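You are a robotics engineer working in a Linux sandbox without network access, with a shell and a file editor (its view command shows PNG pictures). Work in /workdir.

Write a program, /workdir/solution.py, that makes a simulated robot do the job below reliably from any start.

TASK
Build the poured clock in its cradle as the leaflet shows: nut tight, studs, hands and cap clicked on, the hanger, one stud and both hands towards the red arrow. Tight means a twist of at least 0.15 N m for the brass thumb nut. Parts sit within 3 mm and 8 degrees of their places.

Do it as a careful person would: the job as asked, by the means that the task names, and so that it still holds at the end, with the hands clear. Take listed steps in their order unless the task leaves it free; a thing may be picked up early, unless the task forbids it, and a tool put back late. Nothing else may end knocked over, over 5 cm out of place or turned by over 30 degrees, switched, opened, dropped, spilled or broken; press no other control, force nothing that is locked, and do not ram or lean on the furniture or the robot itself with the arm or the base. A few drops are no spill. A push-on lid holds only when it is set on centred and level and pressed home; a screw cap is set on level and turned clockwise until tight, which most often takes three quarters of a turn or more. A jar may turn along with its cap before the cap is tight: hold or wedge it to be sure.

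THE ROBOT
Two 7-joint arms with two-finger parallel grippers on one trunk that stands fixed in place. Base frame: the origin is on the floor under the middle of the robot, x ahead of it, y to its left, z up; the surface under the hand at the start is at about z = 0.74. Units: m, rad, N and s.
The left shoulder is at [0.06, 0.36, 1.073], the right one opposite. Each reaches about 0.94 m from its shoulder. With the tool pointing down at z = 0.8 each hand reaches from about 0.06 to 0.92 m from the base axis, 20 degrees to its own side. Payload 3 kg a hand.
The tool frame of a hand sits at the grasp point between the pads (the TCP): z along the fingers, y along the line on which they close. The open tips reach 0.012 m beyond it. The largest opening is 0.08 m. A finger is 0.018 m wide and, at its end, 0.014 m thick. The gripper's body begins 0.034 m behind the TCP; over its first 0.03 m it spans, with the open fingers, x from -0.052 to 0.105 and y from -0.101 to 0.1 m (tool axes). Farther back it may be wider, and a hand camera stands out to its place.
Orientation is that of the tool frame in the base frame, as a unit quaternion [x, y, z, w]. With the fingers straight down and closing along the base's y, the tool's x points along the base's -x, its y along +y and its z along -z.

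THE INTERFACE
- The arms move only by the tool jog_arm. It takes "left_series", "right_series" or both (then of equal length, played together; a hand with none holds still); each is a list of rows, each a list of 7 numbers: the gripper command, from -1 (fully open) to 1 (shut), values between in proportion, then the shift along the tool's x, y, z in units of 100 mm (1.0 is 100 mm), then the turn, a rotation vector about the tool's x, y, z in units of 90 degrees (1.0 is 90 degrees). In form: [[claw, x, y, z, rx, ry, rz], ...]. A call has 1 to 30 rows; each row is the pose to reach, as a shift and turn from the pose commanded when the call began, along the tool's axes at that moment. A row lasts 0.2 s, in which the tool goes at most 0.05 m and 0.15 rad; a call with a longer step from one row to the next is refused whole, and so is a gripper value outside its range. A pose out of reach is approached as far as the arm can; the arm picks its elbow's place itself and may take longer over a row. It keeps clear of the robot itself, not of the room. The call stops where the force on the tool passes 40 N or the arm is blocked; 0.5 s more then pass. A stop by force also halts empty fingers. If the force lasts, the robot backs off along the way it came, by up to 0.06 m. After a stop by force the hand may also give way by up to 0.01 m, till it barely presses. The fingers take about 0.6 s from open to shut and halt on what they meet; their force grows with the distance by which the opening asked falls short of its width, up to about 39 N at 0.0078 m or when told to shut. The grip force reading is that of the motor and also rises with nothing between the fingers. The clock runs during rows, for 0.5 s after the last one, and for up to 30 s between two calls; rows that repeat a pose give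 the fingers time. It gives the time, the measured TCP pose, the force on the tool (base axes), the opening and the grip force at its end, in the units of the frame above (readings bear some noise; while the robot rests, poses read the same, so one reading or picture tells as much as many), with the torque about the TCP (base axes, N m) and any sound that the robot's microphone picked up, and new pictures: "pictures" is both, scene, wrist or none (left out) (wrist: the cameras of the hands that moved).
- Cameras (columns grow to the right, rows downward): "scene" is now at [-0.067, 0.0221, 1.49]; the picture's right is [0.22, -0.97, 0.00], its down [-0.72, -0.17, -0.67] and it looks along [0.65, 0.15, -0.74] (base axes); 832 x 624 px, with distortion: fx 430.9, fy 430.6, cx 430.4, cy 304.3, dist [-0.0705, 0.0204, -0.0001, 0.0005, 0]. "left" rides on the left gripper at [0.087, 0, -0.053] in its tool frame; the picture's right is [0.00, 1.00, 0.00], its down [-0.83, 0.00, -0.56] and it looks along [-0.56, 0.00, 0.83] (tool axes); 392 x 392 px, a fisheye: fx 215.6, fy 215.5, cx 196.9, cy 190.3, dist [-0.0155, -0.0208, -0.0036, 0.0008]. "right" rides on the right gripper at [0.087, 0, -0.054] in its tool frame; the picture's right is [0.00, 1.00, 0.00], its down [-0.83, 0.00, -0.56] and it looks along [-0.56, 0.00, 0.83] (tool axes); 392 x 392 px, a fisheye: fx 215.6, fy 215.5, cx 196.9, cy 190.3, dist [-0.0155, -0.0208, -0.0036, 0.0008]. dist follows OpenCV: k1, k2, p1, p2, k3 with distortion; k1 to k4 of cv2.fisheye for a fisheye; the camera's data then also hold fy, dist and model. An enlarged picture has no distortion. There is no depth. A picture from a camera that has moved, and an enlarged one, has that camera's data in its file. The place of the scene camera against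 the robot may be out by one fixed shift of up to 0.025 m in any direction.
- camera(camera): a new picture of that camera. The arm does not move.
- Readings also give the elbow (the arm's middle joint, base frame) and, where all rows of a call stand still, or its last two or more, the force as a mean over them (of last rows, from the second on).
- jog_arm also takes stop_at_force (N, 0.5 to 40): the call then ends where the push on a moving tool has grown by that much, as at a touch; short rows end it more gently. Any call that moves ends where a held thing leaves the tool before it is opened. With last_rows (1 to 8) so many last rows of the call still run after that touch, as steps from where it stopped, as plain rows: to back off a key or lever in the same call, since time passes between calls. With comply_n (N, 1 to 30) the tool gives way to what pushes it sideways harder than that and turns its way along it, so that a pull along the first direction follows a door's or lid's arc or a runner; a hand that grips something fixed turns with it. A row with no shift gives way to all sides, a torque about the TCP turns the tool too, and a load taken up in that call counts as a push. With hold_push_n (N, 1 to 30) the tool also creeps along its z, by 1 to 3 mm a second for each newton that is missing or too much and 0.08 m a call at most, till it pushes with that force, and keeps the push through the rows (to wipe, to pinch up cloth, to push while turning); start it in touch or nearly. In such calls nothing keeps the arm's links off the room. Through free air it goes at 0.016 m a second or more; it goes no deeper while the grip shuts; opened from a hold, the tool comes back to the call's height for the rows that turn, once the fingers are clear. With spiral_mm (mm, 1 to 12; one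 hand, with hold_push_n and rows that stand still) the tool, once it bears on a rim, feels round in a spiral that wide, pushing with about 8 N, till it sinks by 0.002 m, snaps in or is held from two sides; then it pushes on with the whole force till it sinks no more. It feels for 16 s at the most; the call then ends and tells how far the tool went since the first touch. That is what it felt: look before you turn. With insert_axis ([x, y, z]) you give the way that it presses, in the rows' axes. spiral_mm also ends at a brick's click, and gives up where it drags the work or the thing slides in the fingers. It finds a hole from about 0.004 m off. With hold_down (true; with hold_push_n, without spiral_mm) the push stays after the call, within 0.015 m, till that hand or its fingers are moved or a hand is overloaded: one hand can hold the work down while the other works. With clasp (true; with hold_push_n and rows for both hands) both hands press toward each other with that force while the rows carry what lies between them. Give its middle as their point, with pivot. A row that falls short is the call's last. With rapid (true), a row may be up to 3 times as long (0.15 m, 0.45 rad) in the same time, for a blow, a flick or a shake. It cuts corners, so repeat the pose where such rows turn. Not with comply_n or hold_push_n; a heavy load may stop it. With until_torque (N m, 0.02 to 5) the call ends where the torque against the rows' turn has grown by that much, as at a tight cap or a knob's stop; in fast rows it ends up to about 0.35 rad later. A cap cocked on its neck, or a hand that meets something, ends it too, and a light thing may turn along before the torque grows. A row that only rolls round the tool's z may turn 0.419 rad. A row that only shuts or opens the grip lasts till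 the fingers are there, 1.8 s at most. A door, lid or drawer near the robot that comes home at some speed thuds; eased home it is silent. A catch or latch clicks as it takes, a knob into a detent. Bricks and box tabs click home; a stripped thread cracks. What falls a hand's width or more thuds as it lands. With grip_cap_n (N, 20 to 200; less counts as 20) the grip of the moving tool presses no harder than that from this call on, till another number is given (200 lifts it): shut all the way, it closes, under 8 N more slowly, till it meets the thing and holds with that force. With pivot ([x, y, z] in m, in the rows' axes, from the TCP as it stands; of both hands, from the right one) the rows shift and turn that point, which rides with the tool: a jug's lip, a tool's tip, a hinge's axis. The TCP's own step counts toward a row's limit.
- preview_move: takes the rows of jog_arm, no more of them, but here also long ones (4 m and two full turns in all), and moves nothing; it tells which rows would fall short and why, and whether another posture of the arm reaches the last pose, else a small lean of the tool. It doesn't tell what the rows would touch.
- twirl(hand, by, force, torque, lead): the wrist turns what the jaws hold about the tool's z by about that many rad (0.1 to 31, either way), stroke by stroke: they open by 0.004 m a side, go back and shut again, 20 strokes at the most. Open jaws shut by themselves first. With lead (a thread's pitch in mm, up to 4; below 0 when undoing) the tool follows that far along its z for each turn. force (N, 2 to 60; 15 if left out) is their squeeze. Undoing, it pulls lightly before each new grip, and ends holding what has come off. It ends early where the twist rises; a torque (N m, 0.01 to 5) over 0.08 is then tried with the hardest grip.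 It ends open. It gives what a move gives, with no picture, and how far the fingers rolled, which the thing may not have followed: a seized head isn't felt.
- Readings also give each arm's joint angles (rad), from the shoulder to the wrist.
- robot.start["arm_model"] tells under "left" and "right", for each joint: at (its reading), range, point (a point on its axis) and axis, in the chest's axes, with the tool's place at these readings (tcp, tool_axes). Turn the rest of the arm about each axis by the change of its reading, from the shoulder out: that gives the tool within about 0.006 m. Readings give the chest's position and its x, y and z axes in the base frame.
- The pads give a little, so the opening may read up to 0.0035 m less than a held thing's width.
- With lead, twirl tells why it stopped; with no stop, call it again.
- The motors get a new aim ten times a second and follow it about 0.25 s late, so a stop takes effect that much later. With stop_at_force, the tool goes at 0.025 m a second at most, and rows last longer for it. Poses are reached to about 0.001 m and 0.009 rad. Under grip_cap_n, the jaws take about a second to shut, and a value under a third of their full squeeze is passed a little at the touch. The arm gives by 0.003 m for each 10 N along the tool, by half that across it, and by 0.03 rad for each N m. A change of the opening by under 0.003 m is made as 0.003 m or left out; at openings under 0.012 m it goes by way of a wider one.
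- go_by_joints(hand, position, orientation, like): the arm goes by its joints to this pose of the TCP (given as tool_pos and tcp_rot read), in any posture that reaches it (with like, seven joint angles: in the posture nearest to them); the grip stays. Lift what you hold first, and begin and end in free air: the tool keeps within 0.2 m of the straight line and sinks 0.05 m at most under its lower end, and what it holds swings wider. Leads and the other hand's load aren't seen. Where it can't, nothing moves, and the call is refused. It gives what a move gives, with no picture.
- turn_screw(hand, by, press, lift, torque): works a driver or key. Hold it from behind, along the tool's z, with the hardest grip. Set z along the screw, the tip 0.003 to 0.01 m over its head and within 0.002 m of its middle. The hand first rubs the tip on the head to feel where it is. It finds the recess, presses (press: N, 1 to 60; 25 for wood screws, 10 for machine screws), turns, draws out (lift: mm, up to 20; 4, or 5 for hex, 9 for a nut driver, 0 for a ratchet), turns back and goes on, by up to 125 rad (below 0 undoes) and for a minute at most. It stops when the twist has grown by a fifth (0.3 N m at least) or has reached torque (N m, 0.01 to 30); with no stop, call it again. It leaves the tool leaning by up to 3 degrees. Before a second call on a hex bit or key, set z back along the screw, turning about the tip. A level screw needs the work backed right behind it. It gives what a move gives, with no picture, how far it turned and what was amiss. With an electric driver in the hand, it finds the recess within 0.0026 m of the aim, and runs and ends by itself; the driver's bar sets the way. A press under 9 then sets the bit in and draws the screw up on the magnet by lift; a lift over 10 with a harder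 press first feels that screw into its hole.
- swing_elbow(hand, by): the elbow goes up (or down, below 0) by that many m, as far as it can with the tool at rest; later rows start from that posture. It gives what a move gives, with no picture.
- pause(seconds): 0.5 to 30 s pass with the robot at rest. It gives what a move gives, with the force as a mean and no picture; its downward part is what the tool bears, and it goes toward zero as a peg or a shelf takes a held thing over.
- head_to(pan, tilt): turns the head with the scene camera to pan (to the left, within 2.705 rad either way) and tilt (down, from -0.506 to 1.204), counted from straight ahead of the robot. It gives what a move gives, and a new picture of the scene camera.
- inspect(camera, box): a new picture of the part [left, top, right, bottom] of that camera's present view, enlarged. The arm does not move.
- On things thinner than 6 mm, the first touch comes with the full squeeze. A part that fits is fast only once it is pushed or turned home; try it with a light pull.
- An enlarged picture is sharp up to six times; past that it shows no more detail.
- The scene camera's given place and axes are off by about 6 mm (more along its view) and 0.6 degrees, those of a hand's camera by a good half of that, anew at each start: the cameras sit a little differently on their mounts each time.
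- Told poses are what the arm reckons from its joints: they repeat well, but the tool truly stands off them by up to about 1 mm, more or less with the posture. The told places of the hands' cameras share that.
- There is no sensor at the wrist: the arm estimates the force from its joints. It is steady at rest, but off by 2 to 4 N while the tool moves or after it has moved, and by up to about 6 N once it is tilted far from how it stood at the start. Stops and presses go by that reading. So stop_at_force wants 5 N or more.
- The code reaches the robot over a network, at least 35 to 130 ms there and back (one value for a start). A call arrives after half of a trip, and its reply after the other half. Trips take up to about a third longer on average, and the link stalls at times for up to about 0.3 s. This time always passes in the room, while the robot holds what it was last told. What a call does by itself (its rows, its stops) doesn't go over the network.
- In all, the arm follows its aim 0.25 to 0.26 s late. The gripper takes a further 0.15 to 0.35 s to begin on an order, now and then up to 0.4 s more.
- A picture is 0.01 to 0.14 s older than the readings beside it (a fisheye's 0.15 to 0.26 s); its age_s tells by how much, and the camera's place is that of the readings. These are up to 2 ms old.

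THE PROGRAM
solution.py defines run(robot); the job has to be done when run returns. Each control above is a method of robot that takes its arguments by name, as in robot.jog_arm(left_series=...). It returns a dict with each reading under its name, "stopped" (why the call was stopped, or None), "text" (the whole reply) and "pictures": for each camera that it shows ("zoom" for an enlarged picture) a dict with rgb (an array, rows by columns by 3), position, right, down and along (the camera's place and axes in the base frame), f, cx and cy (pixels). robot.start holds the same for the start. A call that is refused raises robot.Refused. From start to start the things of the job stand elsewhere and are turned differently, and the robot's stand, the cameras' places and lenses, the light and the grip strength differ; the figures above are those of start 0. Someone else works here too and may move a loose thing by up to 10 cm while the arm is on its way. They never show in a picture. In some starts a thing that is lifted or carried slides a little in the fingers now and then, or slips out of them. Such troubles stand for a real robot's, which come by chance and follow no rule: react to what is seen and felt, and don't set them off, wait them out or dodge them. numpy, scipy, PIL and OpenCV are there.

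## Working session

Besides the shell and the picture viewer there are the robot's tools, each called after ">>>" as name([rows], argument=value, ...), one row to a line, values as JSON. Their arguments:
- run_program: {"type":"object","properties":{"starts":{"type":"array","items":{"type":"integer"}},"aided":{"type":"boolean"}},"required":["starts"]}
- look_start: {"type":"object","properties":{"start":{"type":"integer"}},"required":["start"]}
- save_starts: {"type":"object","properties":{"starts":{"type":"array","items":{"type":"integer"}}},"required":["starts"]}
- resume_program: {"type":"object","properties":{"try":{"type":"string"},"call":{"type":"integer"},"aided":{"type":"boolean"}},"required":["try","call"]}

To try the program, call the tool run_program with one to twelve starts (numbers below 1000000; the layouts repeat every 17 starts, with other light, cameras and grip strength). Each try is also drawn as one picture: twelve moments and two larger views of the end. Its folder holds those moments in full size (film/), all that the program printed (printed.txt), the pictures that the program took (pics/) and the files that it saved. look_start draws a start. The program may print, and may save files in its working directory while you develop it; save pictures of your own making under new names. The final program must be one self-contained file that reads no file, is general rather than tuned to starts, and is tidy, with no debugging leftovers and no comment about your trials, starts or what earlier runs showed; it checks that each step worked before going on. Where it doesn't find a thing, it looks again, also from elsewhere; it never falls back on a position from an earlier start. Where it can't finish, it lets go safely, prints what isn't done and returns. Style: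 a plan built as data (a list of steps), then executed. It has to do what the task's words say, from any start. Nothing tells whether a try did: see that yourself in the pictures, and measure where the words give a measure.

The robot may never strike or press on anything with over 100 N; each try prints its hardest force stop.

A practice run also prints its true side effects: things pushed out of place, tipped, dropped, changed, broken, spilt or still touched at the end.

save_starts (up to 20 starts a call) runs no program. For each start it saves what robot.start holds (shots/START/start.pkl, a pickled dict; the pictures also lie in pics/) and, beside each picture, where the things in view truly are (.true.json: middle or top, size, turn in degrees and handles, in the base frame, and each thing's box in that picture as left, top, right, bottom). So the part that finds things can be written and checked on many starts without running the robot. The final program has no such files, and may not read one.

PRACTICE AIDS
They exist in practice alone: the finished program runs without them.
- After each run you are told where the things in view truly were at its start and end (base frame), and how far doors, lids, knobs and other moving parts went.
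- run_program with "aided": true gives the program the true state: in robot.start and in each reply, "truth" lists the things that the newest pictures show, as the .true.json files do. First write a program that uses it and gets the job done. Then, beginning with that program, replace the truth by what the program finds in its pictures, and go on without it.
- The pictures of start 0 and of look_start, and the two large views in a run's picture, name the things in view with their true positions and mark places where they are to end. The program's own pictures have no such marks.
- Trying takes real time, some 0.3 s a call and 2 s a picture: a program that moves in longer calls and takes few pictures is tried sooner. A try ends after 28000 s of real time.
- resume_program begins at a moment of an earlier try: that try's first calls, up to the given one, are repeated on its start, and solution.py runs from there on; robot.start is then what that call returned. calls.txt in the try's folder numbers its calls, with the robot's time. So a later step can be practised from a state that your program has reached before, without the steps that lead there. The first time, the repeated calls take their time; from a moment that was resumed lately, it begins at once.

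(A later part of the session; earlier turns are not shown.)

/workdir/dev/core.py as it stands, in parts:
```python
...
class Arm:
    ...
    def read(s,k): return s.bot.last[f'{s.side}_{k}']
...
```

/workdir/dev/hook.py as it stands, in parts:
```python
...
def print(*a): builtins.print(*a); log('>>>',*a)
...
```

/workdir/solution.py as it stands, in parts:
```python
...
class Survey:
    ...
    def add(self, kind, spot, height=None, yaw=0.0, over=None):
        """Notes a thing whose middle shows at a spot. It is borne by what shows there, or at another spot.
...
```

>>> run_program(starts=[200,201,202,203,204,205,206,207,208,209,210,211])

```text
start 200: the program ran to its end; ended at 1130 s after 520 calls; force stops 0; side effects: none; picture: runs/055_start200/film.png
truly, at the start (base frame, m): clock cradle middle [0.693, 0.08, 0.763], turned -154.0 degrees; black clock movement middle [0.523, 0.412, 0.773], turned 82.0 degrees; poured clock face middle [0.709, 0.368, 0.782], turned -97.0 degrees; brass thumb nut middle [0.514, -0.317, 0.744], turned -164.0 degrees; brass hour stud middle [0.719, -0.337, 0.756], turned 12.0 degrees; brass hour stud middle [0.691, -0.216, 0.756], turned -100.0 degrees; brass hour stud middle [0.682, -0.279, 0.756], turned -177.0 degrees; short yellow hand middle [0.64, -0.185, 0.759], turned -90.0 degrees; long white hand middle [0.649, -0.245, 0.759], turned -90.0 degrees; clock face board middle [0.66, 0.374, 0.759], turned -97.0 degrees; clock hand board middle [0.678, -0.25, 0.749], turned -90.0 degrees
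truly, at the end (base frame, m): clock cradle middle [0.694, 0.079, 0.763], turned -154.0 degrees; black clock movement middle [0.691, 0.085, 0.794], turned -154.0 degrees; poured clock face middle [0.687, 0.092, 0.789], turned -66.0 degrees; brass thumb nut middle [0.687, 0.093, 0.796], turned -143.0 degrees; brass hour stud middle [0.657, 0.157, 0.794], turned 58.0 degrees; brass hour stud middle [0.622, 0.063, 0.794], turned 57.0 degrees; brass hour stud middle [0.751, 0.122, 0.794], turned -135.0 degrees; brass hour stud middle [0.716, 0.028, 0.794], turned 130.0 degrees; short yellow hand middle [0.695, 0.077, 0.805], turned -155.0 degrees; long white hand middle [0.699, 0.069, 0.811], turned -153.0 degrees; red centre cap middle [0.687, 0.093, 0.818], turned 113.0 degrees; clock face board middle [0.66, 0.374, 0.759], turned -97.0 degrees
movement into the nest, hanger to the arrow: the movement has slipped out of the fingers
fourth stud clicked in: the stud has slipped out of the fingers
The clock is built.

start 201: the program ran to its end; ended at 1009 s after 459 calls; force stops 0; side effects: none; picture: runs/055_start201/film.png
truly, at the start (base frame, m): clock cradle middle [0.727, -0.038, 0.763], turned 79.0 degrees; black clock movement middle [0.56, 0.28, 0.773], turned 158.0 degrees; poured clock face middle [0.734, 0.273, 0.782], turned -78.0 degrees; brass thumb nut middle [0.448, -0.242, 0.744], turned -168.0 degrees; short yellow hand middle [0.69, -0.235, 0.759], turned -90.0 degrees; long white hand middle [0.699, -0.295, 0.759], turned -90.0 degrees; clock hand board middle [0.728, -0.3, 0.749], turned -90.0 degrees; clock face board middle [0.685, 0.263, 0.759], turned -78.0 degrees
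truly, at the end (base frame, m): clock cradle middle [0.728, -0.038, 0.763], turned 79.0 degrees; black clock movement middle [0.733, -0.04, 0.794], turned 79.0 degrees; poured clock face middle [0.742, -0.041, 0.789], turned -101.0 degrees; brass thumb nut middle [0.741, -0.041, 0.796], turned 168.0 degrees; brass hour stud middle [0.755, 0.028, 0.794], turned -156.0 degrees; brass hour stud middle [0.672, -0.028, 0.794], turned 150.0 degrees; brass hour stud middle [0.728, -0.111, 0.794], turned 80.0 degrees; short yellow hand middle [0.724, -0.038, 0.805], turned 79.0 degrees; long white hand middle [0.715, -0.036, 0.811], turned 78.0 degrees; red centre cap middle [0.741, -0.041, 0.818], turned 86.0 degrees
The clock is built.

start 202: the program ran to its end; ended at 1159 s after 571 calls; force stops 0; side effects: none; picture: runs/055_start202/film.png
truly, at the start (base frame, m): clock cradle middle [0.741, -0.081, 0.763], turned 160.0 degrees; black clock movement middle [0.621, 0.129, 0.773], turned -173.0 degrees; poured clock face middle [0.766, 0.26, 0.782], turned -82.0 degrees; brass thumb nut middle [0.684, -0.314, 0.753], turned -167.0 degrees; brass hour stud middle [0.813, -0.486, 0.747], turned -30.0 degrees; brass hour stud middle [0.867, -0.398, 0.756], turned 32.0 degrees; brass hour stud middle [0.759, -0.397, 0.756], turned -141.0 degrees; brass hour stud middle [0.794, -0.426, 0.756], turned -117.0 degrees; short yellow hand middle [0.74, -0.285, 0.759], turned -90.0 degrees; long white hand middle [0.749, -0.345, 0.759], turned -90.0 degrees; red centre cap middle [0.805, -0.302, 0.753], turned -47.0 degrees; clock face board middle [0.716, 0.254, 0.759], turned -82.0 degrees
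truly, at the end (base frame, m): clock cradle middle [0.741, -0.081, 0.763], turned 160.0 degrees; black clock movement middle [0.743, -0.075, 0.794], turned 160.0 degrees; poured clock face middle [0.745, -0.067, 0.789], turned -111.0 degrees; brass thumb nut middle [0.746, -0.066, 0.796], turned -163.0 degrees; brass hour stud middle [0.72, -0.133, 0.794], turned -142.0 degrees; brass hour stud middle [0.679, -0.041, 0.794], turned 58.0 degrees; brass hour stud middle [0.812, -0.092, 0.794], turned -118.0 degrees; brass hour stud middle [0.771, -0.001, 0.794], turned -90.0 degrees; short yellow hand middle [0.74, -0.083, 0.805], turned 161.0 degrees; long white hand middle [0.736, -0.092, 0.811], turned 158.0 degrees; red centre cap middle [0.746, -0.066, 0.818], turned -22.0 degrees
The clock is built.

start 203: the program ran to its end; ended at 1113 s after 492 calls; force stops 1, the hardest at 42 N; side effects: none; picture: runs/055_start203/film.png
truly, at the start (base frame, m): clock cradle middle [0.639, 0.116, 0.763], turned 103.0 degrees; black clock movement middle [0.529, 0.363, 0.773], turned 109.0 degrees; poured clock face middle [0.698, 0.428, 0.782], turned -94.0 degrees; brass thumb nut middle [0.546, -0.061, 0.753], turned -43.0 degrees; brass hour stud middle [0.647, -0.171, 0.756], turned -105.0 degrees; brass hour stud middle [0.682, -0.248, 0.756], turned -118.0 degrees; brass hour stud middle [0.694, -0.038, 0.756], turned 65.0 degrees; brass hour stud middle [0.723, -0.246, 0.756], turned 151.0 degrees; short yellow hand middle [0.623, -0.08, 0.759], turned -87.0 degrees; long white hand middle [0.635, -0.139, 0.759], turned -87.0 degrees; red centre cap middle [0.75, -0.148, 0.753], turned -75.0 degrees; clock face board middle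 [0.648, 0.431, 0.759], turned -94.0 degrees; clock hand board middle [0.664, -0.143, 0.749], turned -87.0 degrees
truly, at the end (base frame, m): clock cradle middle [0.64, 0.116, 0.763], turned 103.0 degrees; black clock movement middle [0.646, 0.117, 0.794], turned 104.0 degrees; poured clock face middle [0.655, 0.119, 0.789], turned -78.0 degrees; brass thumb nut middle [0.654, 0.119, 0.796], turned -32.0 degrees; brass hour stud middle [0.724, 0.134, 0.794], turned -46.0 degrees; brass hour stud middle [0.64, 0.188, 0.794], turned -89.0 degrees; brass hour stud middle [0.669, 0.049, 0.794], turned 62.0 degrees; brass hour stud middle [0.585, 0.104, 0.794], turned 177.0 degrees; short yellow hand middle [0.637, 0.115, 0.805], turned 103.0 degrees; long white hand middle [0.628, 0.113, 0.811], turned 104.0 degrees; red centre cap middle [0.654, 0.119, 0.818], turned -32.0 degrees; clock face board middle [0.648, 0.431, 0.759], turned -94.0 degrees
The clock is built.

start 204: the program ran to its end; ended at 1400 s after 585 calls; force stops 0; side effects: none; picture: runs/055_start204/film.png
truly, at the start (base frame, m): clock cradle middle [0.697, 0.156, 0.763], turned 82.0 degrees; black clock movement middle [0.519, 0.472, 0.773], turned 141.0 degrees; poured clock face middle [0.715, 0.483, 0.782], turned -91.0 degrees; brass thumb nut middle [0.518, -0.181, 0.749], turned -162.0 degrees; brass hour stud middle [0.682, -0.274, 0.747], turned 53.0 degrees; brass hour stud middle [0.643, -0.219, 0.756], turned 173.0 degrees; brass hour stud middle [0.749, -0.214, 0.756], turned 124.0 degrees; brass hour stud middle [0.65, -0.114, 0.756], turned -118.0 degrees; short yellow hand middle [0.64, -0.085, 0.759], turned -90.0 degrees; long white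 hand middle [0.649, -0.145, 0.759], turned -90.0 degrees; red centre cap middle [0.696, -0.203, 0.753], turned -131.0 degrees; clock hand board middle [0.678, -0.15, 0.749], turned -90.0 degrees; clock face board middle [0.665, 0.484, 0.759], turned -91.0 degrees
truly, at the end (base frame, m): clock cradle middle [0.697, 0.155, 0.763], turned 82.0 degrees; black clock movement middle [0.702, 0.155, 0.794], turned 82.0 degrees; poured clock face middle [0.711, 0.154, 0.789], turned -98.0 degrees; brass thumb nut middle [0.711, 0.154, 0.796], turned 152.0 degrees; brass hour stud middle [0.701, 0.084, 0.794], turned -2.0 degrees; brass hour stud middle [0.782, 0.144, 0.794], turned -165.0 degrees; brass hour stud middle [0.641, 0.164, 0.794], turned 146.0 degrees; brass hour stud middle [0.721, 0.224, 0.794], turned 82.0 degrees; short yellow hand middle [0.693, 0.156, 0.805], turned 83.0 degrees; long white hand middle [0.684, 0.158, 0.811], turned 82.0 degrees; red centre cap middle [0.711, 0.154, 0.818], turned -108.0 degrees; clock face board middle [0.665, 0.484, 0.759], turned -91.0 degrees
nut tight, a stud hole to the arrow: the face has turned away from the arrow
first stud clicked in: the stud has slipped out of the fingers
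The clock is built.

start 205: the program ran to its end; ended at 1053 s after 477 calls; force stops 0; side effects: none; picture: runs/055_start205/film.png
truly, at the start (base frame, m): clock cradle middle [0.645, 0.154, 0.763], turned -64.0 degrees; black clock movement middle [0.381, 0.334, 0.764], turned 19.0 degrees; poured clock face middle [0.728, 0.45, 0.782], turned -90.0 degrees; brass thumb nut middle [0.571, -0.244, 0.753], turned 12.0 degrees; brass hour stud middle [0.72, -0.219, 0.756], turned -16.0 degrees; brass hour stud middle [0.697, -0.051, 0.756], turned 0.0 degrees; brass hour stud middle [0.617, -0.249, 0.756], turned 145.0 degrees; brass hour stud middle [0.74, -0.298, 0.746], turned 28.0 degrees; short yellow hand middle [0.634, -0.081, 0.759], turned -92.0 degrees; long white hand middle [0.641, -0.142, 0.759], turned -92.0 degrees; red centre cap middle [0.842, -0.233, 0.744], turned 88.0 degrees; clock hand board middle [0.669, -0.148, 0.749], turned -92.0 degrees; clock face board middle [0.678, 0.45, 0.759], turned -90.0 degrees; clock leaflet middle [0.941, 0.169, 0.873], turned -90.0 degrees
truly, at the end (base frame, m): clock cradle middle [0.645, 0.154, 0.763], turned -64.0 degrees; black clock movement middle [0.64, 0.151, 0.794], turned -63.0 degrees; poured clock face middle [0.632, 0.147, 0.789], turned -65.0 degrees; brass thumb nut middle [0.632, 0.147, 0.796], turned 18.0 degrees; brass hour stud middle [0.601, 0.211, 0.794], turned 10.0 degrees; brass hour stud middle [0.662, 0.083, 0.794], turned 10.0 degrees; brass hour stud middle [0.696, 0.178, 0.794], turned 172.0 degrees; brass hour stud middle [0.568, 0.117, 0.794], turned -154.0 degrees; short yellow hand middle [0.648, 0.155, 0.805], turned -63.0 degrees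; long white hand middle [0.656, 0.159, 0.811], turned -64.0 degrees; red centre cap middle [0.632, 0.147, 0.818], turned 115.0 degrees; clock face board middle [0.678, 0.45, 0.759], turned -90.0 degrees
The clock is built.

start 206: the program ran to its end; ended at 1186 s after 513 calls; force stops 1, the hardest at 42 N; side effects: none; picture: runs/055_start206/film.png
truly, at the start (base frame, m): clock cradle middle [0.724, 0.07, 0.763], turned -105.0 degrees; black clock movement middle [0.605, 0.279, 0.773], turned 65.0 degrees; poured clock face middle [0.76, 0.345, 0.782], turned -85.0 degrees; brass thumb nut middle [0.632, -0.375, 0.75], turned -14.0 degrees; brass hour stud middle [0.741, -0.201, 0.756], turned 4.0 degrees; short yellow hand middle [0.675, -0.188, 0.759], turned -86.0 degrees; long white hand middle [0.689, -0.248, 0.759], turned -86.0 degrees; red centre cap middle [0.806, -0.34, 0.753], turned -164.0 degrees; clock hand board middle [0.718, -0.25, 0.749], turned -86.0 degrees; clock face board middle [0.71, 0.341, 0.759], turned -85.0 degrees
truly, at the end (base frame, m): clock cradle middle [0.725, 0.07, 0.763], turned -105.0 degrees; black clock movement middle [0.718, 0.072, 0.794], turned -105.0 degrees; poured clock face middle [0.71, 0.074, 0.789], turned -106.0 degrees; brass thumb nut middle [0.71, 0.074, 0.796], turned -95.0 degrees; brass hour stud middle [0.779, 0.055, 0.794], turned 19.0 degrees; brass hour stud middle [0.691, 0.006, 0.794], turned -118.0 degrees; brass hour stud middle [0.73, 0.142, 0.794], turned -72.0 degrees; brass hour stud middle [0.642, 0.093, 0.794], turned -59.0 degrees; short yellow hand middle [0.727, 0.069, 0.805], turned -106.0 degrees; long white hand middle [0.736, 0.066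, 0.811], turned -107.0 degrees; red centre cap middle [0.71, 0.074, 0.818], turned -135.0 degrees
The clock is built.

start 207: the program ran to its end; ended at 1180 s after 611 calls; force stops 0; side effects: none; picture: runs/055_start207/film.png
truly, at the start (base frame, m): clock cradle middle [0.678, 0.0, 0.763], turned -90.0 degrees; black clock movement middle [0.503, 0.188, 0.769], turned 115.0 degrees; poured clock face middle [0.728, 0.3, 0.782], turned -90.0 degrees; brass thumb nut middle [0.567, -0.256, 0.753], turned 158.0 degrees; brass hour stud middle [0.683, -0.198, 0.756], turned -173.0 degrees; short yellow hand middle [0.633, -0.233, 0.759], turned -98.0 degrees; long white hand middle [0.634, -0.294, 0.759], turned -98.0 degrees; clock hand board middle [0.662, -0.303, 0.749], turned -98.0 degrees; clock face board middle [0.678, 0.3, 0.759], turned -90.0 degrees
truly, at the end (base frame, m): clock cradle middle [0.678, -0.001, 0.763], turned -90.0 degrees; black clock movement middle [0.672, -0.001, 0.794], turned -90.0 degrees; poured clock face middle [0.663, 0.0, 0.789], turned -92.0 degrees; brass thumb nut middle [0.663, -0.001, 0.796], turned 149.0 degrees; brass hour stud middle [0.661, -0.071, 0.794], turned 14.0 degrees; brass hour stud middle [0.592, 0.002, 0.794], turned 13.0 degrees; brass hour stud middle [0.665, 0.071, 0.794], turned 123.0 degrees; brass hour stud middle [0.734, -0.002, 0.794], turned -167.0 degrees; short yellow hand middle [0.68, -0.001, 0.805], turned -89.0 degrees; long white hand middle [0.69, -0.001, 0.811], turned -90.0 degrees; red centre cap middle [0.663, -0.001, 0.818], turned -133.0 degrees
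third stud clicked in: the right arm was stopped: stopped in row 3 (right hand): the force on the tool changed by as much as was asked; the commanded pose now lies on the row's line, as far along as the tool got
The clock is built.

start 208: the program ran to its end; ended at 1045 s after 460 calls; force stops 0; side effects: none; picture: runs/055_start208/film.png
truly, at the start (base frame, m): clock cradle middle [0.694, 0.037, 0.763], turned 104.0 degrees; black clock movement middle [0.513, 0.298, 0.773], turned 48.0 degrees; poured clock face middle [0.676, 0.332, 0.782], turned -97.0 degrees; brass thumb nut middle [0.397, -0.166, 0.744], turned -25.0 degrees; brass hour stud middle [0.739, -0.278, 0.756], turned 111.0 degrees; brass hour stud middle [0.671, -0.357, 0.756], turned -138.0 degrees; brass hour stud middle [0.824, -0.305, 0.756], turned 127.0 degrees; brass hour stud middle [0.711, -0.239, 0.756], turned 102.0 degrees; short yellow hand middle [0.64, -0.185, 0.759], turned -90.0 degrees; long white hand middle [0.649, -0.245, 0.759], turned -90.0 degrees; red centre cap middle [0.686, -0.169, 0.753], turned -86.0 degrees; clock face board middle [0.626, 0.337, 0.759], turned -97.0 degrees; clock hand board middle [0.678, -0.25, 0.749], turned -90.0 degrees; clock leaflet middle [0.947, 0.043, 0.873], turned -90.0 degrees
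truly, at the end (base frame, m): clock cradle middle [0.694, 0.036, 0.763], turned 104.0 degrees; black clock movement middle [0.699, 0.037, 0.794], turned 104.0 degrees; poured clock face middle [0.708, 0.039, 0.789], turned -76.0 degrees; brass thumb nut middle [0.708, 0.039, 0.796], turned -15.0 degrees; brass hour stud middle [0.691, 0.108, 0.794], turned 139.0 degrees; brass hour stud middle [0.726, -0.03, 0.794], turned -109.0 degrees; brass hour stud middle [0.64, 0.021, 0.794], turned 159.0 degrees; brass hour stud middle [0.777, 0.057, 0.794], turned 119.0 degrees; short yellow hand middle [0.69, 0.035, 0.805], turned 101.0 degrees; long white hand middle [0.681, 0.033, 0.811], turned 102.0 degrees; red centre cap middle [0.708, 0.039, 0.818], turned -135.0 degrees; clock face board middle [0.626, 0.338, 0.759], turned -97.0 degrees
The clock is built.

start 209: the program ran to its end; ended at 1579 s after 850 calls; force stops 0; side effects: none; picture: runs/055_start209/film.png
truly, at the start (base frame, m): clock cradle middle [0.747, 0.002, 0.763], turned 0.0 degrees; black clock movement middle [0.568, 0.279, 0.772], turned -101.0 degrees; poured clock face middle [0.774, 0.276, 0.782], turned -89.0 degrees; brass thumb nut middle [0.564, -0.25, 0.749], turned 13.0 degrees; brass hour stud middle [0.8, -0.332, 0.756], turned -164.0 degrees; brass hour stud middle [0.782, -0.253, 0.756], turned 176.0 degrees; brass hour stud middle [0.666, -0.212, 0.756], turned -35.0 degrees; brass hour stud middle [0.791, -0.406, 0.756], turned -45.0 degrees; short yellow hand middle [0.686, -0.243, 0.759], turned -92.0 degrees; long white hand middle [0.693, -0.303, 0.759], turned -92.0 degrees; red centre cap middle [0.826, -0.176, 0.744], turned -116.0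 degrees; clock hand board middle [0.721, -0.309, 0.749], turned -92.0 degrees; clock face board middle [0.724, 0.274, 0.759], turned -89.0 degrees
truly, at the end (base frame, m): clock cradle middle [0.748, 0.001, 0.763], turned 0.0 degrees; black clock movement middle [0.747, -0.004, 0.794], turned 0.0 degrees; poured clock face middle [0.747, -0.012, 0.789], turned -91.0 degrees; brass thumb nut middle [0.747, -0.013, 0.796], turned 23.0 degrees; brass hour stud middle [0.748, 0.059, 0.794], turned -104.0 degrees; brass hour stud middle [0.745, -0.083, 0.794], turned 177.0 degrees; brass hour stud middle [0.818, -0.014, 0.794], turned -66.0 degrees; brass hour stud middle [0.676, -0.011, 0.794], turned -15.0 degrees; short yellow hand middle [0.747, 0.005, 0.805], turned 0.0 degrees; long white hand middle [0.748, 0.014, 0.811], turned -1.0 degrees; red centre cap middle [0.747, -0.013, 0.818], turned -137.0 degrees
movement into the nest, hanger to the arrow: the movement does not go into its place
third stud clicked in: the stud has slipped out of the fingers
white hand clicked on, to the arrow: the white hand has slipped out of the fingers
The clock is built.

start 210: the program ran to its end; ended at 1100 s after 508 calls; force stops 0; side effects: none; picture: runs/055_start210/film.png
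truly, at the start (base frame, m): clock cradle middle [0.686, -0.07, 0.763], turned 90.0 degrees; black clock movement middle [0.539, 0.274, 0.773], turned 166.0 degrees; poured clock face middle [0.7, 0.333, 0.782], turned -100.0 degrees; brass thumb nut middle [0.395, -0.247, 0.744], turned -66.0 degrees; brass hour stud middle [0.738, -0.201, 0.756], turned -161.0 degrees; brass hour stud middle [0.752, -0.285, 0.756], turned 69.0 degrees; brass hour stud middle [0.785, -0.42, 0.747], turned -42.0 degrees; short yellow hand middle [0.64, -0.235, 0.759], turned -90.0 degrees; long white hand middle [0.649, -0.295, 0.759], turned -90.0 degrees; red centre cap middle [0.724, -0.281, 0.753], turned -14.0 degrees; clock face board middle [0.651, 0.342, 0.759], turned -100.0 degrees; clock hand board middle [0.678, -0.3, 0.749], turned -90.0 degrees; clock leaflet middle [0.95, 0.008, 0.873], turned -90.0 degrees
truly, at the end (base frame, m): clock cradle middle [0.687, -0.07, 0.763], turned 90.0 degrees; black clock movement middle [0.692, -0.07, 0.794], turned 91.0 degrees; poured clock face middle [0.702, -0.07, 0.789], turned -90.0 degrees; brass thumb nut middle [0.701, -0.07, 0.796], turned -72.0 degrees; brass hour stud middle [0.631, -0.07, 0.794], turned -179.0 degrees; brass hour stud middle [0.773, -0.069, 0.794], turned 155.0 degrees; brass hour stud middle [0.702, -0.141, 0.794], turned 90.0 degrees; brass hour stud middle [0.701, 0.001, 0.794], turned -99.0 degrees; short yellow hand middle [0.683, -0.07, 0.805], turned 90.0 degrees; long white hand middle [0.674, -0.07, 0.811], turned 91.0 degrees; red centre cap middle [0.701, -0.07, 0.818], turned 16.0 degrees; clock face board middle [0.651, 0.343, 0.759], turned -100.0 degrees
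fourth stud clicked in: the stud is not where it was seen
The clock is built.

start 211: the program ran to its end; ended at 1035 s after 464 calls; force stops 0; side effects: none; picture: runs/055_start211/film.png
truly, at the start (base frame, m): clock cradle middle [0.641, 0.084, 0.763], turned -114.0 degrees; black clock movement middle [0.35, 0.274, 0.764], turned 46.0 degrees; poured clock face middle [0.728, 0.35, 0.782], turned -90.0 degrees; brass thumb nut middle [0.545, -0.333, 0.753], turned 19.0 degrees; brass hour stud middle [0.719, -0.199, 0.756], turned 24.0 degrees; brass hour stud middle [0.757, -0.334, 0.756], turned 119.0 degrees; brass hour stud middle [0.645, -0.15, 0.756], turned -38.0 degrees; brass hour stud middle [0.788, -0.351, 0.756], turned 89.0 degrees; short yellow hand middle [0.637, -0.178, 0.759], turned -92.0 degrees; long white hand middle [0.645, -0.239, 0.759], turned -92.0 degrees; red centre cap middle [0.634, -0.287, 0.753], turned 179.0 degrees; clock hand board middle [0.673, -0.244, 0.749], turned -92.0 degrees; clock face board middle [0.678, 0.35, 0.759], turned -90.0 degrees; clock leaflet middle [0.949, 0.056, 0.873], turned -90.0 degrees
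truly, at the end (base frame, m): clock cradle middle [0.641, 0.084, 0.763], turned -114.0 degrees; black clock movement middle [0.636, 0.087, 0.794], turned -114.0 degrees; poured clock face middle [0.627, 0.09, 0.789], turned -115.0 degrees; brass thumb nut middle [0.627, 0.091, 0.796], turned 34.0 degrees; brass hour stud middle [0.657, 0.154, 0.794], turned 47.0 degrees; brass hour stud middle [0.597, 0.026, 0.794], turned 124.0 degrees; brass hour stud middle [0.692, 0.06, 0.794], turned -76.0 degrees; brass hour stud middle [0.563, 0.12, 0.794], turned 19.0 degrees; short yellow hand middle [0.644, 0.083, 0.805], turned -113.0 degrees; long white hand middle [0.652, 0.08, 0.811], turned -112.0 degrees; red centre cap middle [0.627, 0.091, 0.818], turned -145.0 degrees
The clock is built.
```

```bash
cd /workdir; cp solution.py /tmp/solution_055.py; cp -r src /tmp/src_055; cat src/[a-z]_*.py | cmp - solution.py && echo same; ls runs/055_start201 runs/055_start201/film; tail -3 runs/055_start201/calls.txt | cut -c1-200; awk 'length>120 {print FILENAME": "FNR": "length}' src/*.py
```

```text
same
runs/055_start201:
calls.txt
film
film.png
pics
printed.txt
solution.py

runs/055_start201/film:
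00_0s.png
01_20s.png
02_66s.png
03_91s.png
04_138s.png
05_173s.png
06_278s.png
07_406s.png
08_578s.png
09_714s.png
10_929s.png
11_1009s.png
457 1000.1 s jog_arm
458 1006.7 s jog_arm
459 1008.8 s jog_arm
src/b_vision.py: 81: 121
src/c_parts.py: 136: 122
src/d_arm.py: 224: 121
src/f_plan.py: 65: 121
src/g_job.py: 218: 121
src/g_job.py: 285: 123
src/g_job.py: 506: 123
```

View /workdir/runs/055_start201/film.png

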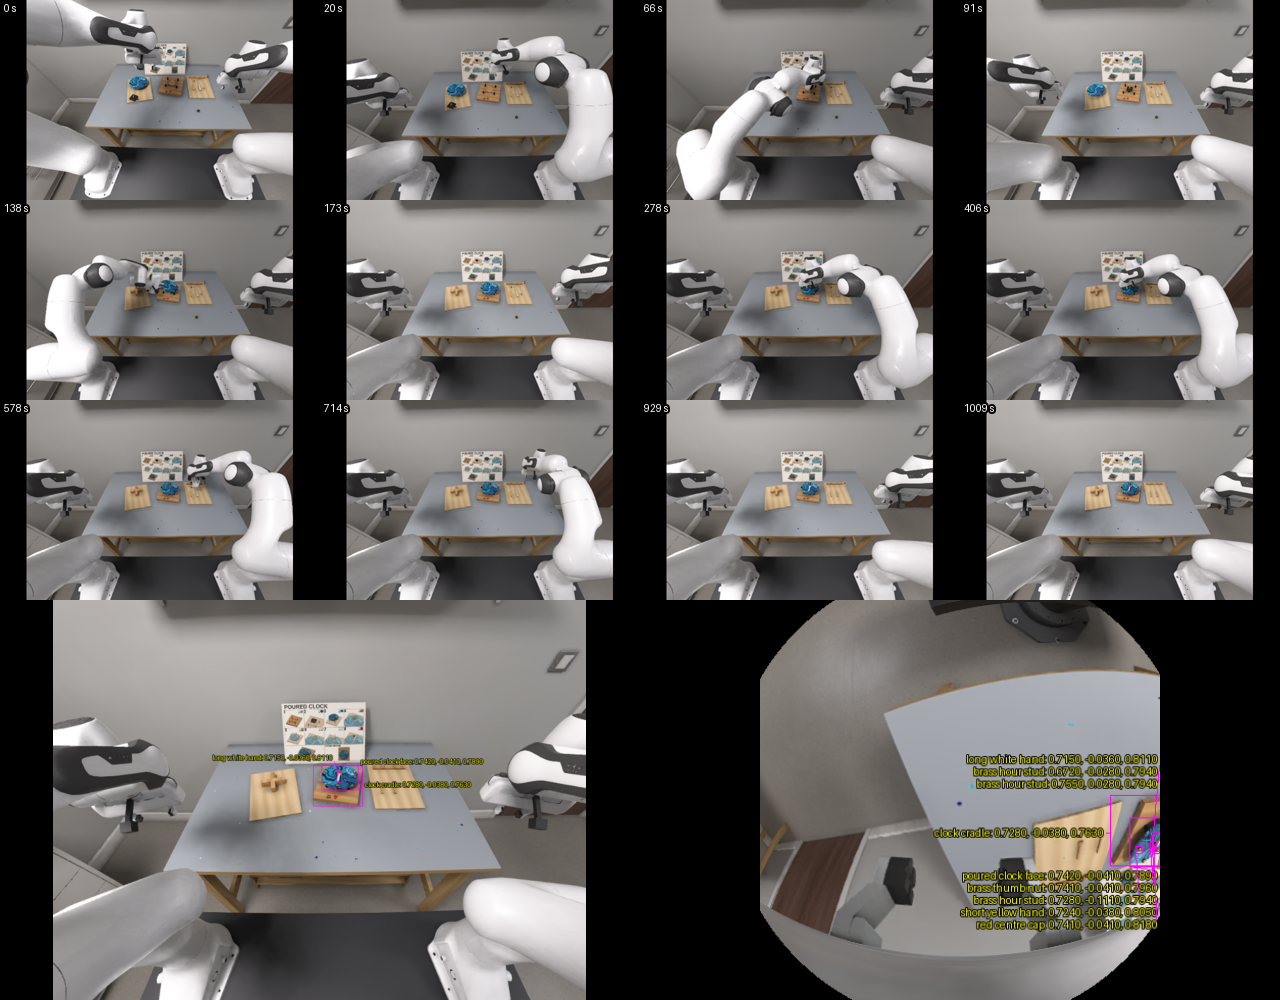

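```bash
cd /workdir; ls runs/055_start201/pics | grep png | tail -12; python3 - <<'E'
import glob,cv2,numpy as np
fs=sorted(glob.glob('runs/055_start201/pics/*.png'))[-8:]
ims=[cv2.resize(cv2.imread(f),(400,340)) for f in fs]
cv2.imwrite('/tmp/m.png',np.vstack([np.hstack(ims[:4]),np.hstack(ims[4:])]))
E
```

```text
449_zoom.png
459_zoom.png
463_zoom.png
464_zoom.png
467_zoom.png
469_zoom.png
472_zoom.png
474_zoom.png
481_zoom.png
483_zoom.png
491_zoom.png
504_zoom.png
```

View /tmp/m.png

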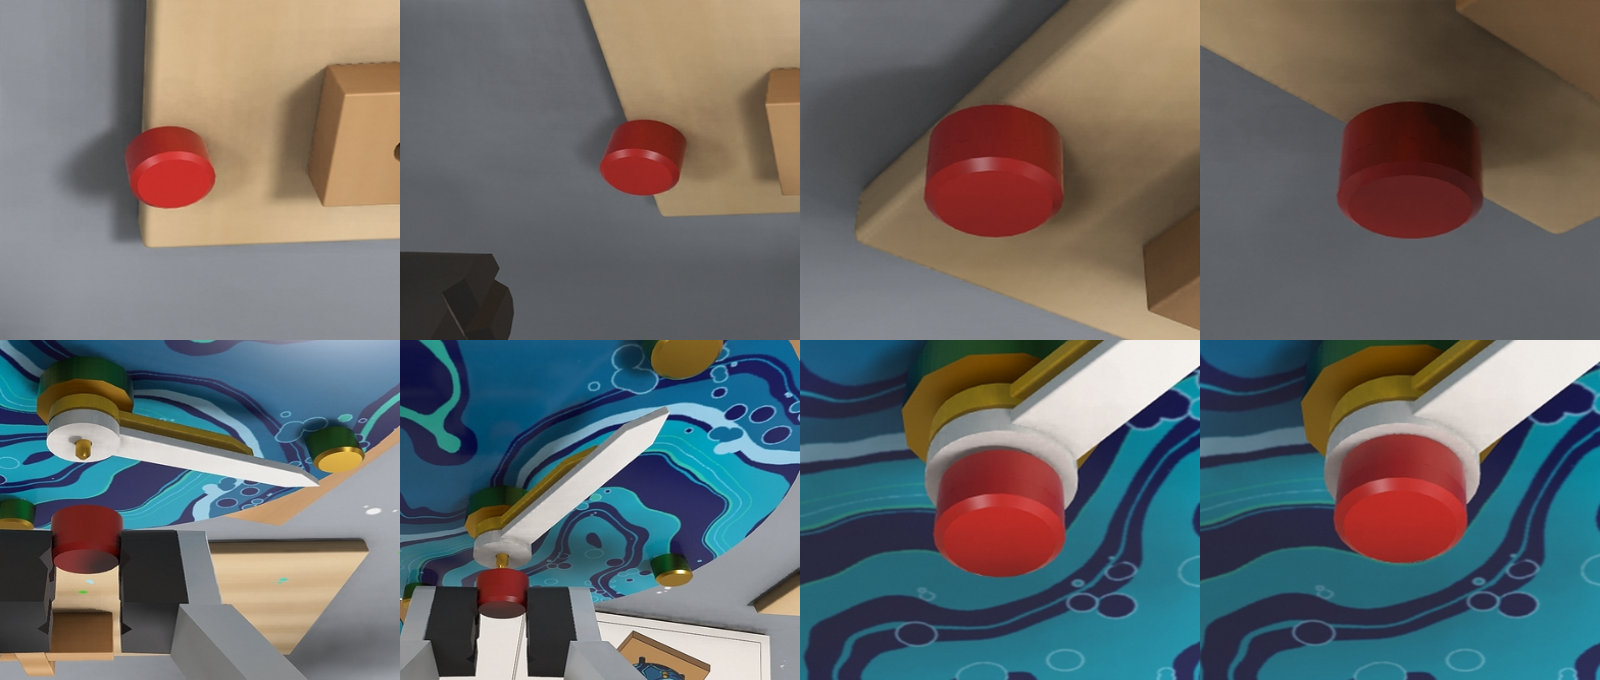

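```bash
cd /workdir; python3 - <<'E'
import glob,cv2,numpy as np
a=cv2.imread('runs/055_start201/pics/464_zoom.png'); b=cv2.imread('runs/055_start201/pics/463_zoom.png'); print(a.shape)
cv2.imwrite('/tmp/m.png',np.hstack([b,a]))
E
```

```text
(627, 832, 3)
```

View /tmp/m.png

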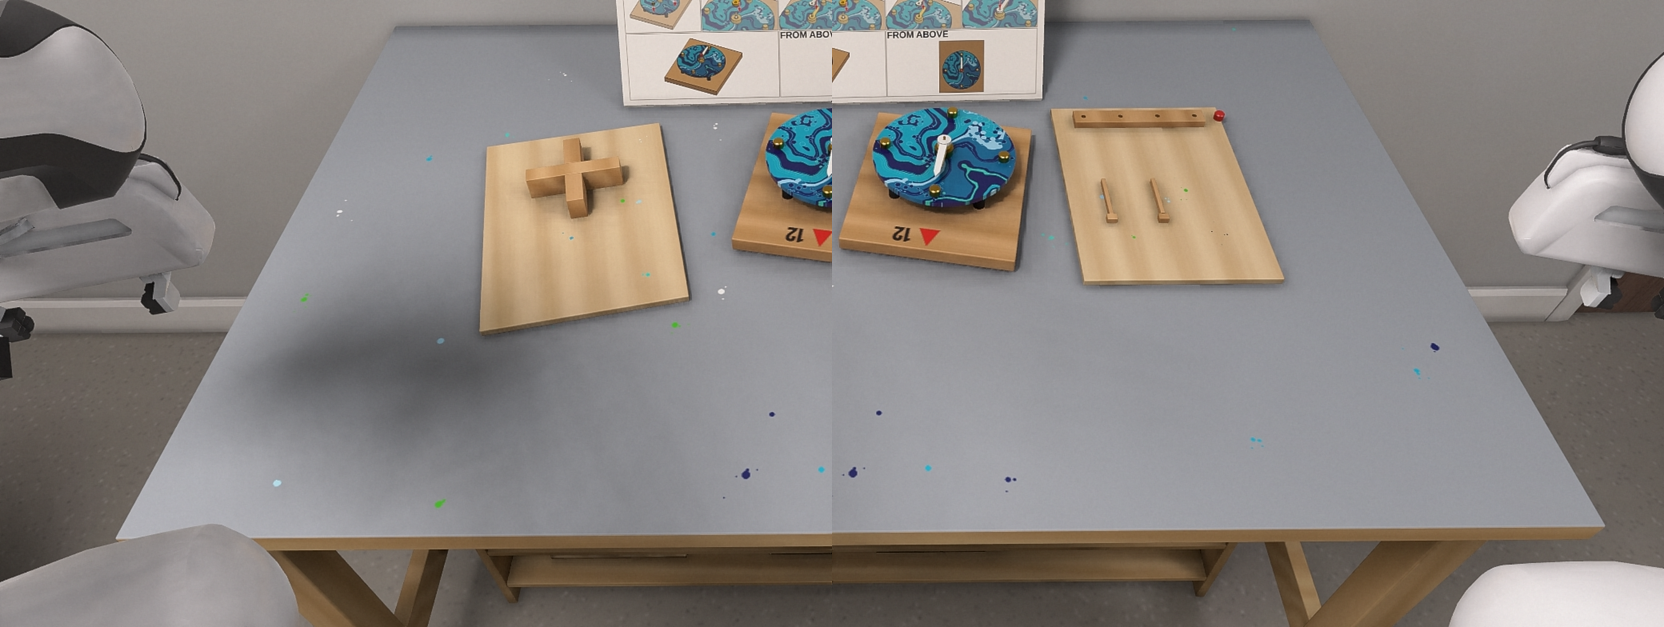

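```bash
cd /workdir; echo "twirl stops:"; cat runs/04[5-9]*/log.txt runs/05*/log.txt 2>/dev/null | grep "rolled" | sed -E 's/.* w[0-9.]+ //; s/rolled.*//; s/[0-9]+\.?[0-9]*/N/g' | sort | uniq -c | sort -rn | head
echo "moments at stop:"; cat runs/047*/log.txt | grep "rolled" | grep -v "w[0-9.]*   *rolled" | sed -E 's/.* w[0-9.]+ //' | cut -c1-140 | head -6
echo "slips by run (non-forced builds):"; for d in runs/0[2-5]*; do if ! grep -q "DROPS" $d/solution.py 2>/dev/null; then grep -h "slipped\|not properly\|shifted" $d/printed.txt 2>/dev/null | sed "s|^.*: the |$(basename $d) |"; fi; done | awk '{s=$1; $1=""; print substr(s,5) $0}' | sort -u | cut -c1-70
echo "face lifts:"; grep -l "lift_face" runs/*/log.txt | sed 's/.*_start//; s/\/.*//' | sort -un | wc -l
```

```text
twirl stops:
    396   
     76 the twist at the wrist rose to the torque asked for  
     16 it has come off its thread and is still held  
      1 the force on the tool passed its limit at N N (the readings  
moments at stop:
the twist at the wrist rose to the torque asked for  rolled 0.209 M[0.2, 0.1, 0.12]
the twist at the wrist rose to the torque asked for  rolled 0.035 M[0.13, 0.04, 0.11]
the twist at the wrist rose to the torque asked for  rolled 0.157 M[0.12, 0.23, 0.1]
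the twist at the wrist rose to the torque asked for  rolled 0.401 M[0.19, 0.09, 0.03]
the twist at the wrist rose to the torque asked for  rolled 0.192 M[-0.02, 0.27, 0.12]
the twist at the wrist rose to the torque asked for  rolled 0.157 M[-0.1, 0.26, 0.12]
slips by run (non-forced builds):
start102 nut has slipped out of the fingers
start111 yellow hand has slipped out of the fingers
start13 stud has slipped out of the fingers
start138 nut has slipped out of the fingers
start2 stud has shifted in the fingers
start200 movement has slipped out of the fingers
start200 stud has slipped out of the fingers
start204 stud has slipped out of the fingers
start209 stud has slipped out of the fingers
start209 white hand has slipped out of the fingers
start4 stud has shifted in the fingers
start6 nut has slipped out of the fingers
start8 white hand has shifted in the fingers
face lifts:
48
```

```bash
cd /workdir; cat dev/x_drop.py; python3 -m pyflakes solution.py 2>&1 | head; python3 - <<'E'
import ast,re
src=open('solution.py').read(); t=ast.parse(src)
names=set()
for n in ast.walk(t):
    if isinstance(n,(ast.FunctionDef,ast.ClassDef)): names.add(n.name)
    if isinstance(n,ast.Attribute) and isinstance(n.ctx,ast.Store): names.add(n.attr)
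for n in t.body:
    if isinstance(n,ast.Assign):
        for x in ast.walk(n):
            if isinstance(x,ast.Name) and isinstance(x.ctx,ast.Store): names.add(x.id)
    if isinstance(n,(ast.Import,ast.ImportFrom)):
        for a in n.names: names.add(a.asname or a.name)
print([n for n in names if len(re.findall(r'\b'+re.escape(n)+r'\b',src))<2])
nodoc=[n.name for n in ast.walk(t) if isinstance(n,ast.FunctionDef) and not ast.get_docstring(n) and n.end_lineno-n.lineno>7 and not n.name.startswith('__')]
print(nodoc)
E
```

```text
DROPS={1:2,2:1}
@patch(_Job,'carry_out')
def _(old,self,step):
    i=[s is step for s in PLAN].index(True); D['todrop']=DROPS.get(i,0)
    D.setdefault('rng',np.random.default_rng(int(1e4*sum(D['start']['left_tool_pos']))+SEED))
    return old(self,step) or i>=4
@patch(Arm,'follow')
def _(old,self,poses,openings=None,touching=False,**k):
    if self.load and D.get('todrop') and sys._getframe(2).f_code.co_name=='travel' and len(poses)>8:
        D['todrop']-=1; n=int(D['rng'].integers(1,min(9,len(poses)-5))); kind=self.load; w=min(WIDEST,self.reading('grip_width')+(0.04 if kind=='face' else 0.012))
        self.load=None
        old(self,poses[:n+3],[self.opening]*n+[w]*3,True); self.take_measured(); D['dropped']=1; D['kind']=kind
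        log(f"   DROP {kind} at {ts(self.pose)}")
        raise Trouble(f"the {kind} was dropped")
    return old(self,poses,openings,touching,**k)
SEED=3
python3.13: No module named pyflakes
['__matmul__', 'run', '__call__', '__add__']
['run', 'forward', 'call', 'learn', 'measure_clock', 'pick', 'fit_face', 'read_skew', 'click_on']
```

```bash
cd /workdir; python3 - <<'E'
import glob,cv2,numpy as np
ims=[]
for s in (153,154,156,158,160,163,166,168):
    f=sorted(glob.glob(f'runs/054_start{s}/obs/survey*.jpg'))[-1]
    im=cv2.imread(f)[130:640,60:860]
    im=cv2.resize(im,None,fx=0.5,fy=0.5,interpolation=cv2.INTER_AREA); cv2.putText(im,str(s),(5,20),0,0.7,(255,0,255),2); ims.append(im)
cv2.imwrite('/tmp/m.png',np.vstack([np.hstack(ims[:4]),np.hstack(ims[4:])]))
E
for s in 153 154 156 158 160 163 166 168; do echo $s; grep -h "DROP\|TRUE" runs/054_start$s/log.txt | tail -2 | cut -c1-150; done
```

```text
153
   DROP face at [713.9 404.5 910.1] hd 18 ln -0 rl -67
   TRUE face[712, 373, 766]y0t16 board[665, 484, 759]y-1t0
154
   DROP face at [652.6 282.2 909.6] hd 19 ln -1 rl -69
   TRUE face[702, 260, 770]y27t19 board[678, 450, 759]y0t0
156
   DROP face at [704.4 278.5 910.6] hd 20 ln 0 rl -67
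   TRUE face[756, 240, 777]y19t17
158
   DROP face at [748.1 107.9 910.1] hd 13 ln 0 rl -69
   TRUE face[748, 118, 764]y3t8
160
   DROP face at [691.  310.4 909.6] hd 10 ln -0 rl -69
   TRUE face[690, 318, 781]y1t20
163
   DROP face at [726.8 351.9 909.4] hd 13 ln -0 rl -67
   TRUE face[750, 350, 749]y-8t4
166
   DROP movement at [616.9 301.7 840.6] hd -80 ln 0 rl -0
   TRUE movement[616, 309, 786]y127t51
168
   DROP movement at [711.9  -7.3 840.2] hd 63 ln 0 rl 0
   TRUE movement[543, 73, 756]y34t131
```

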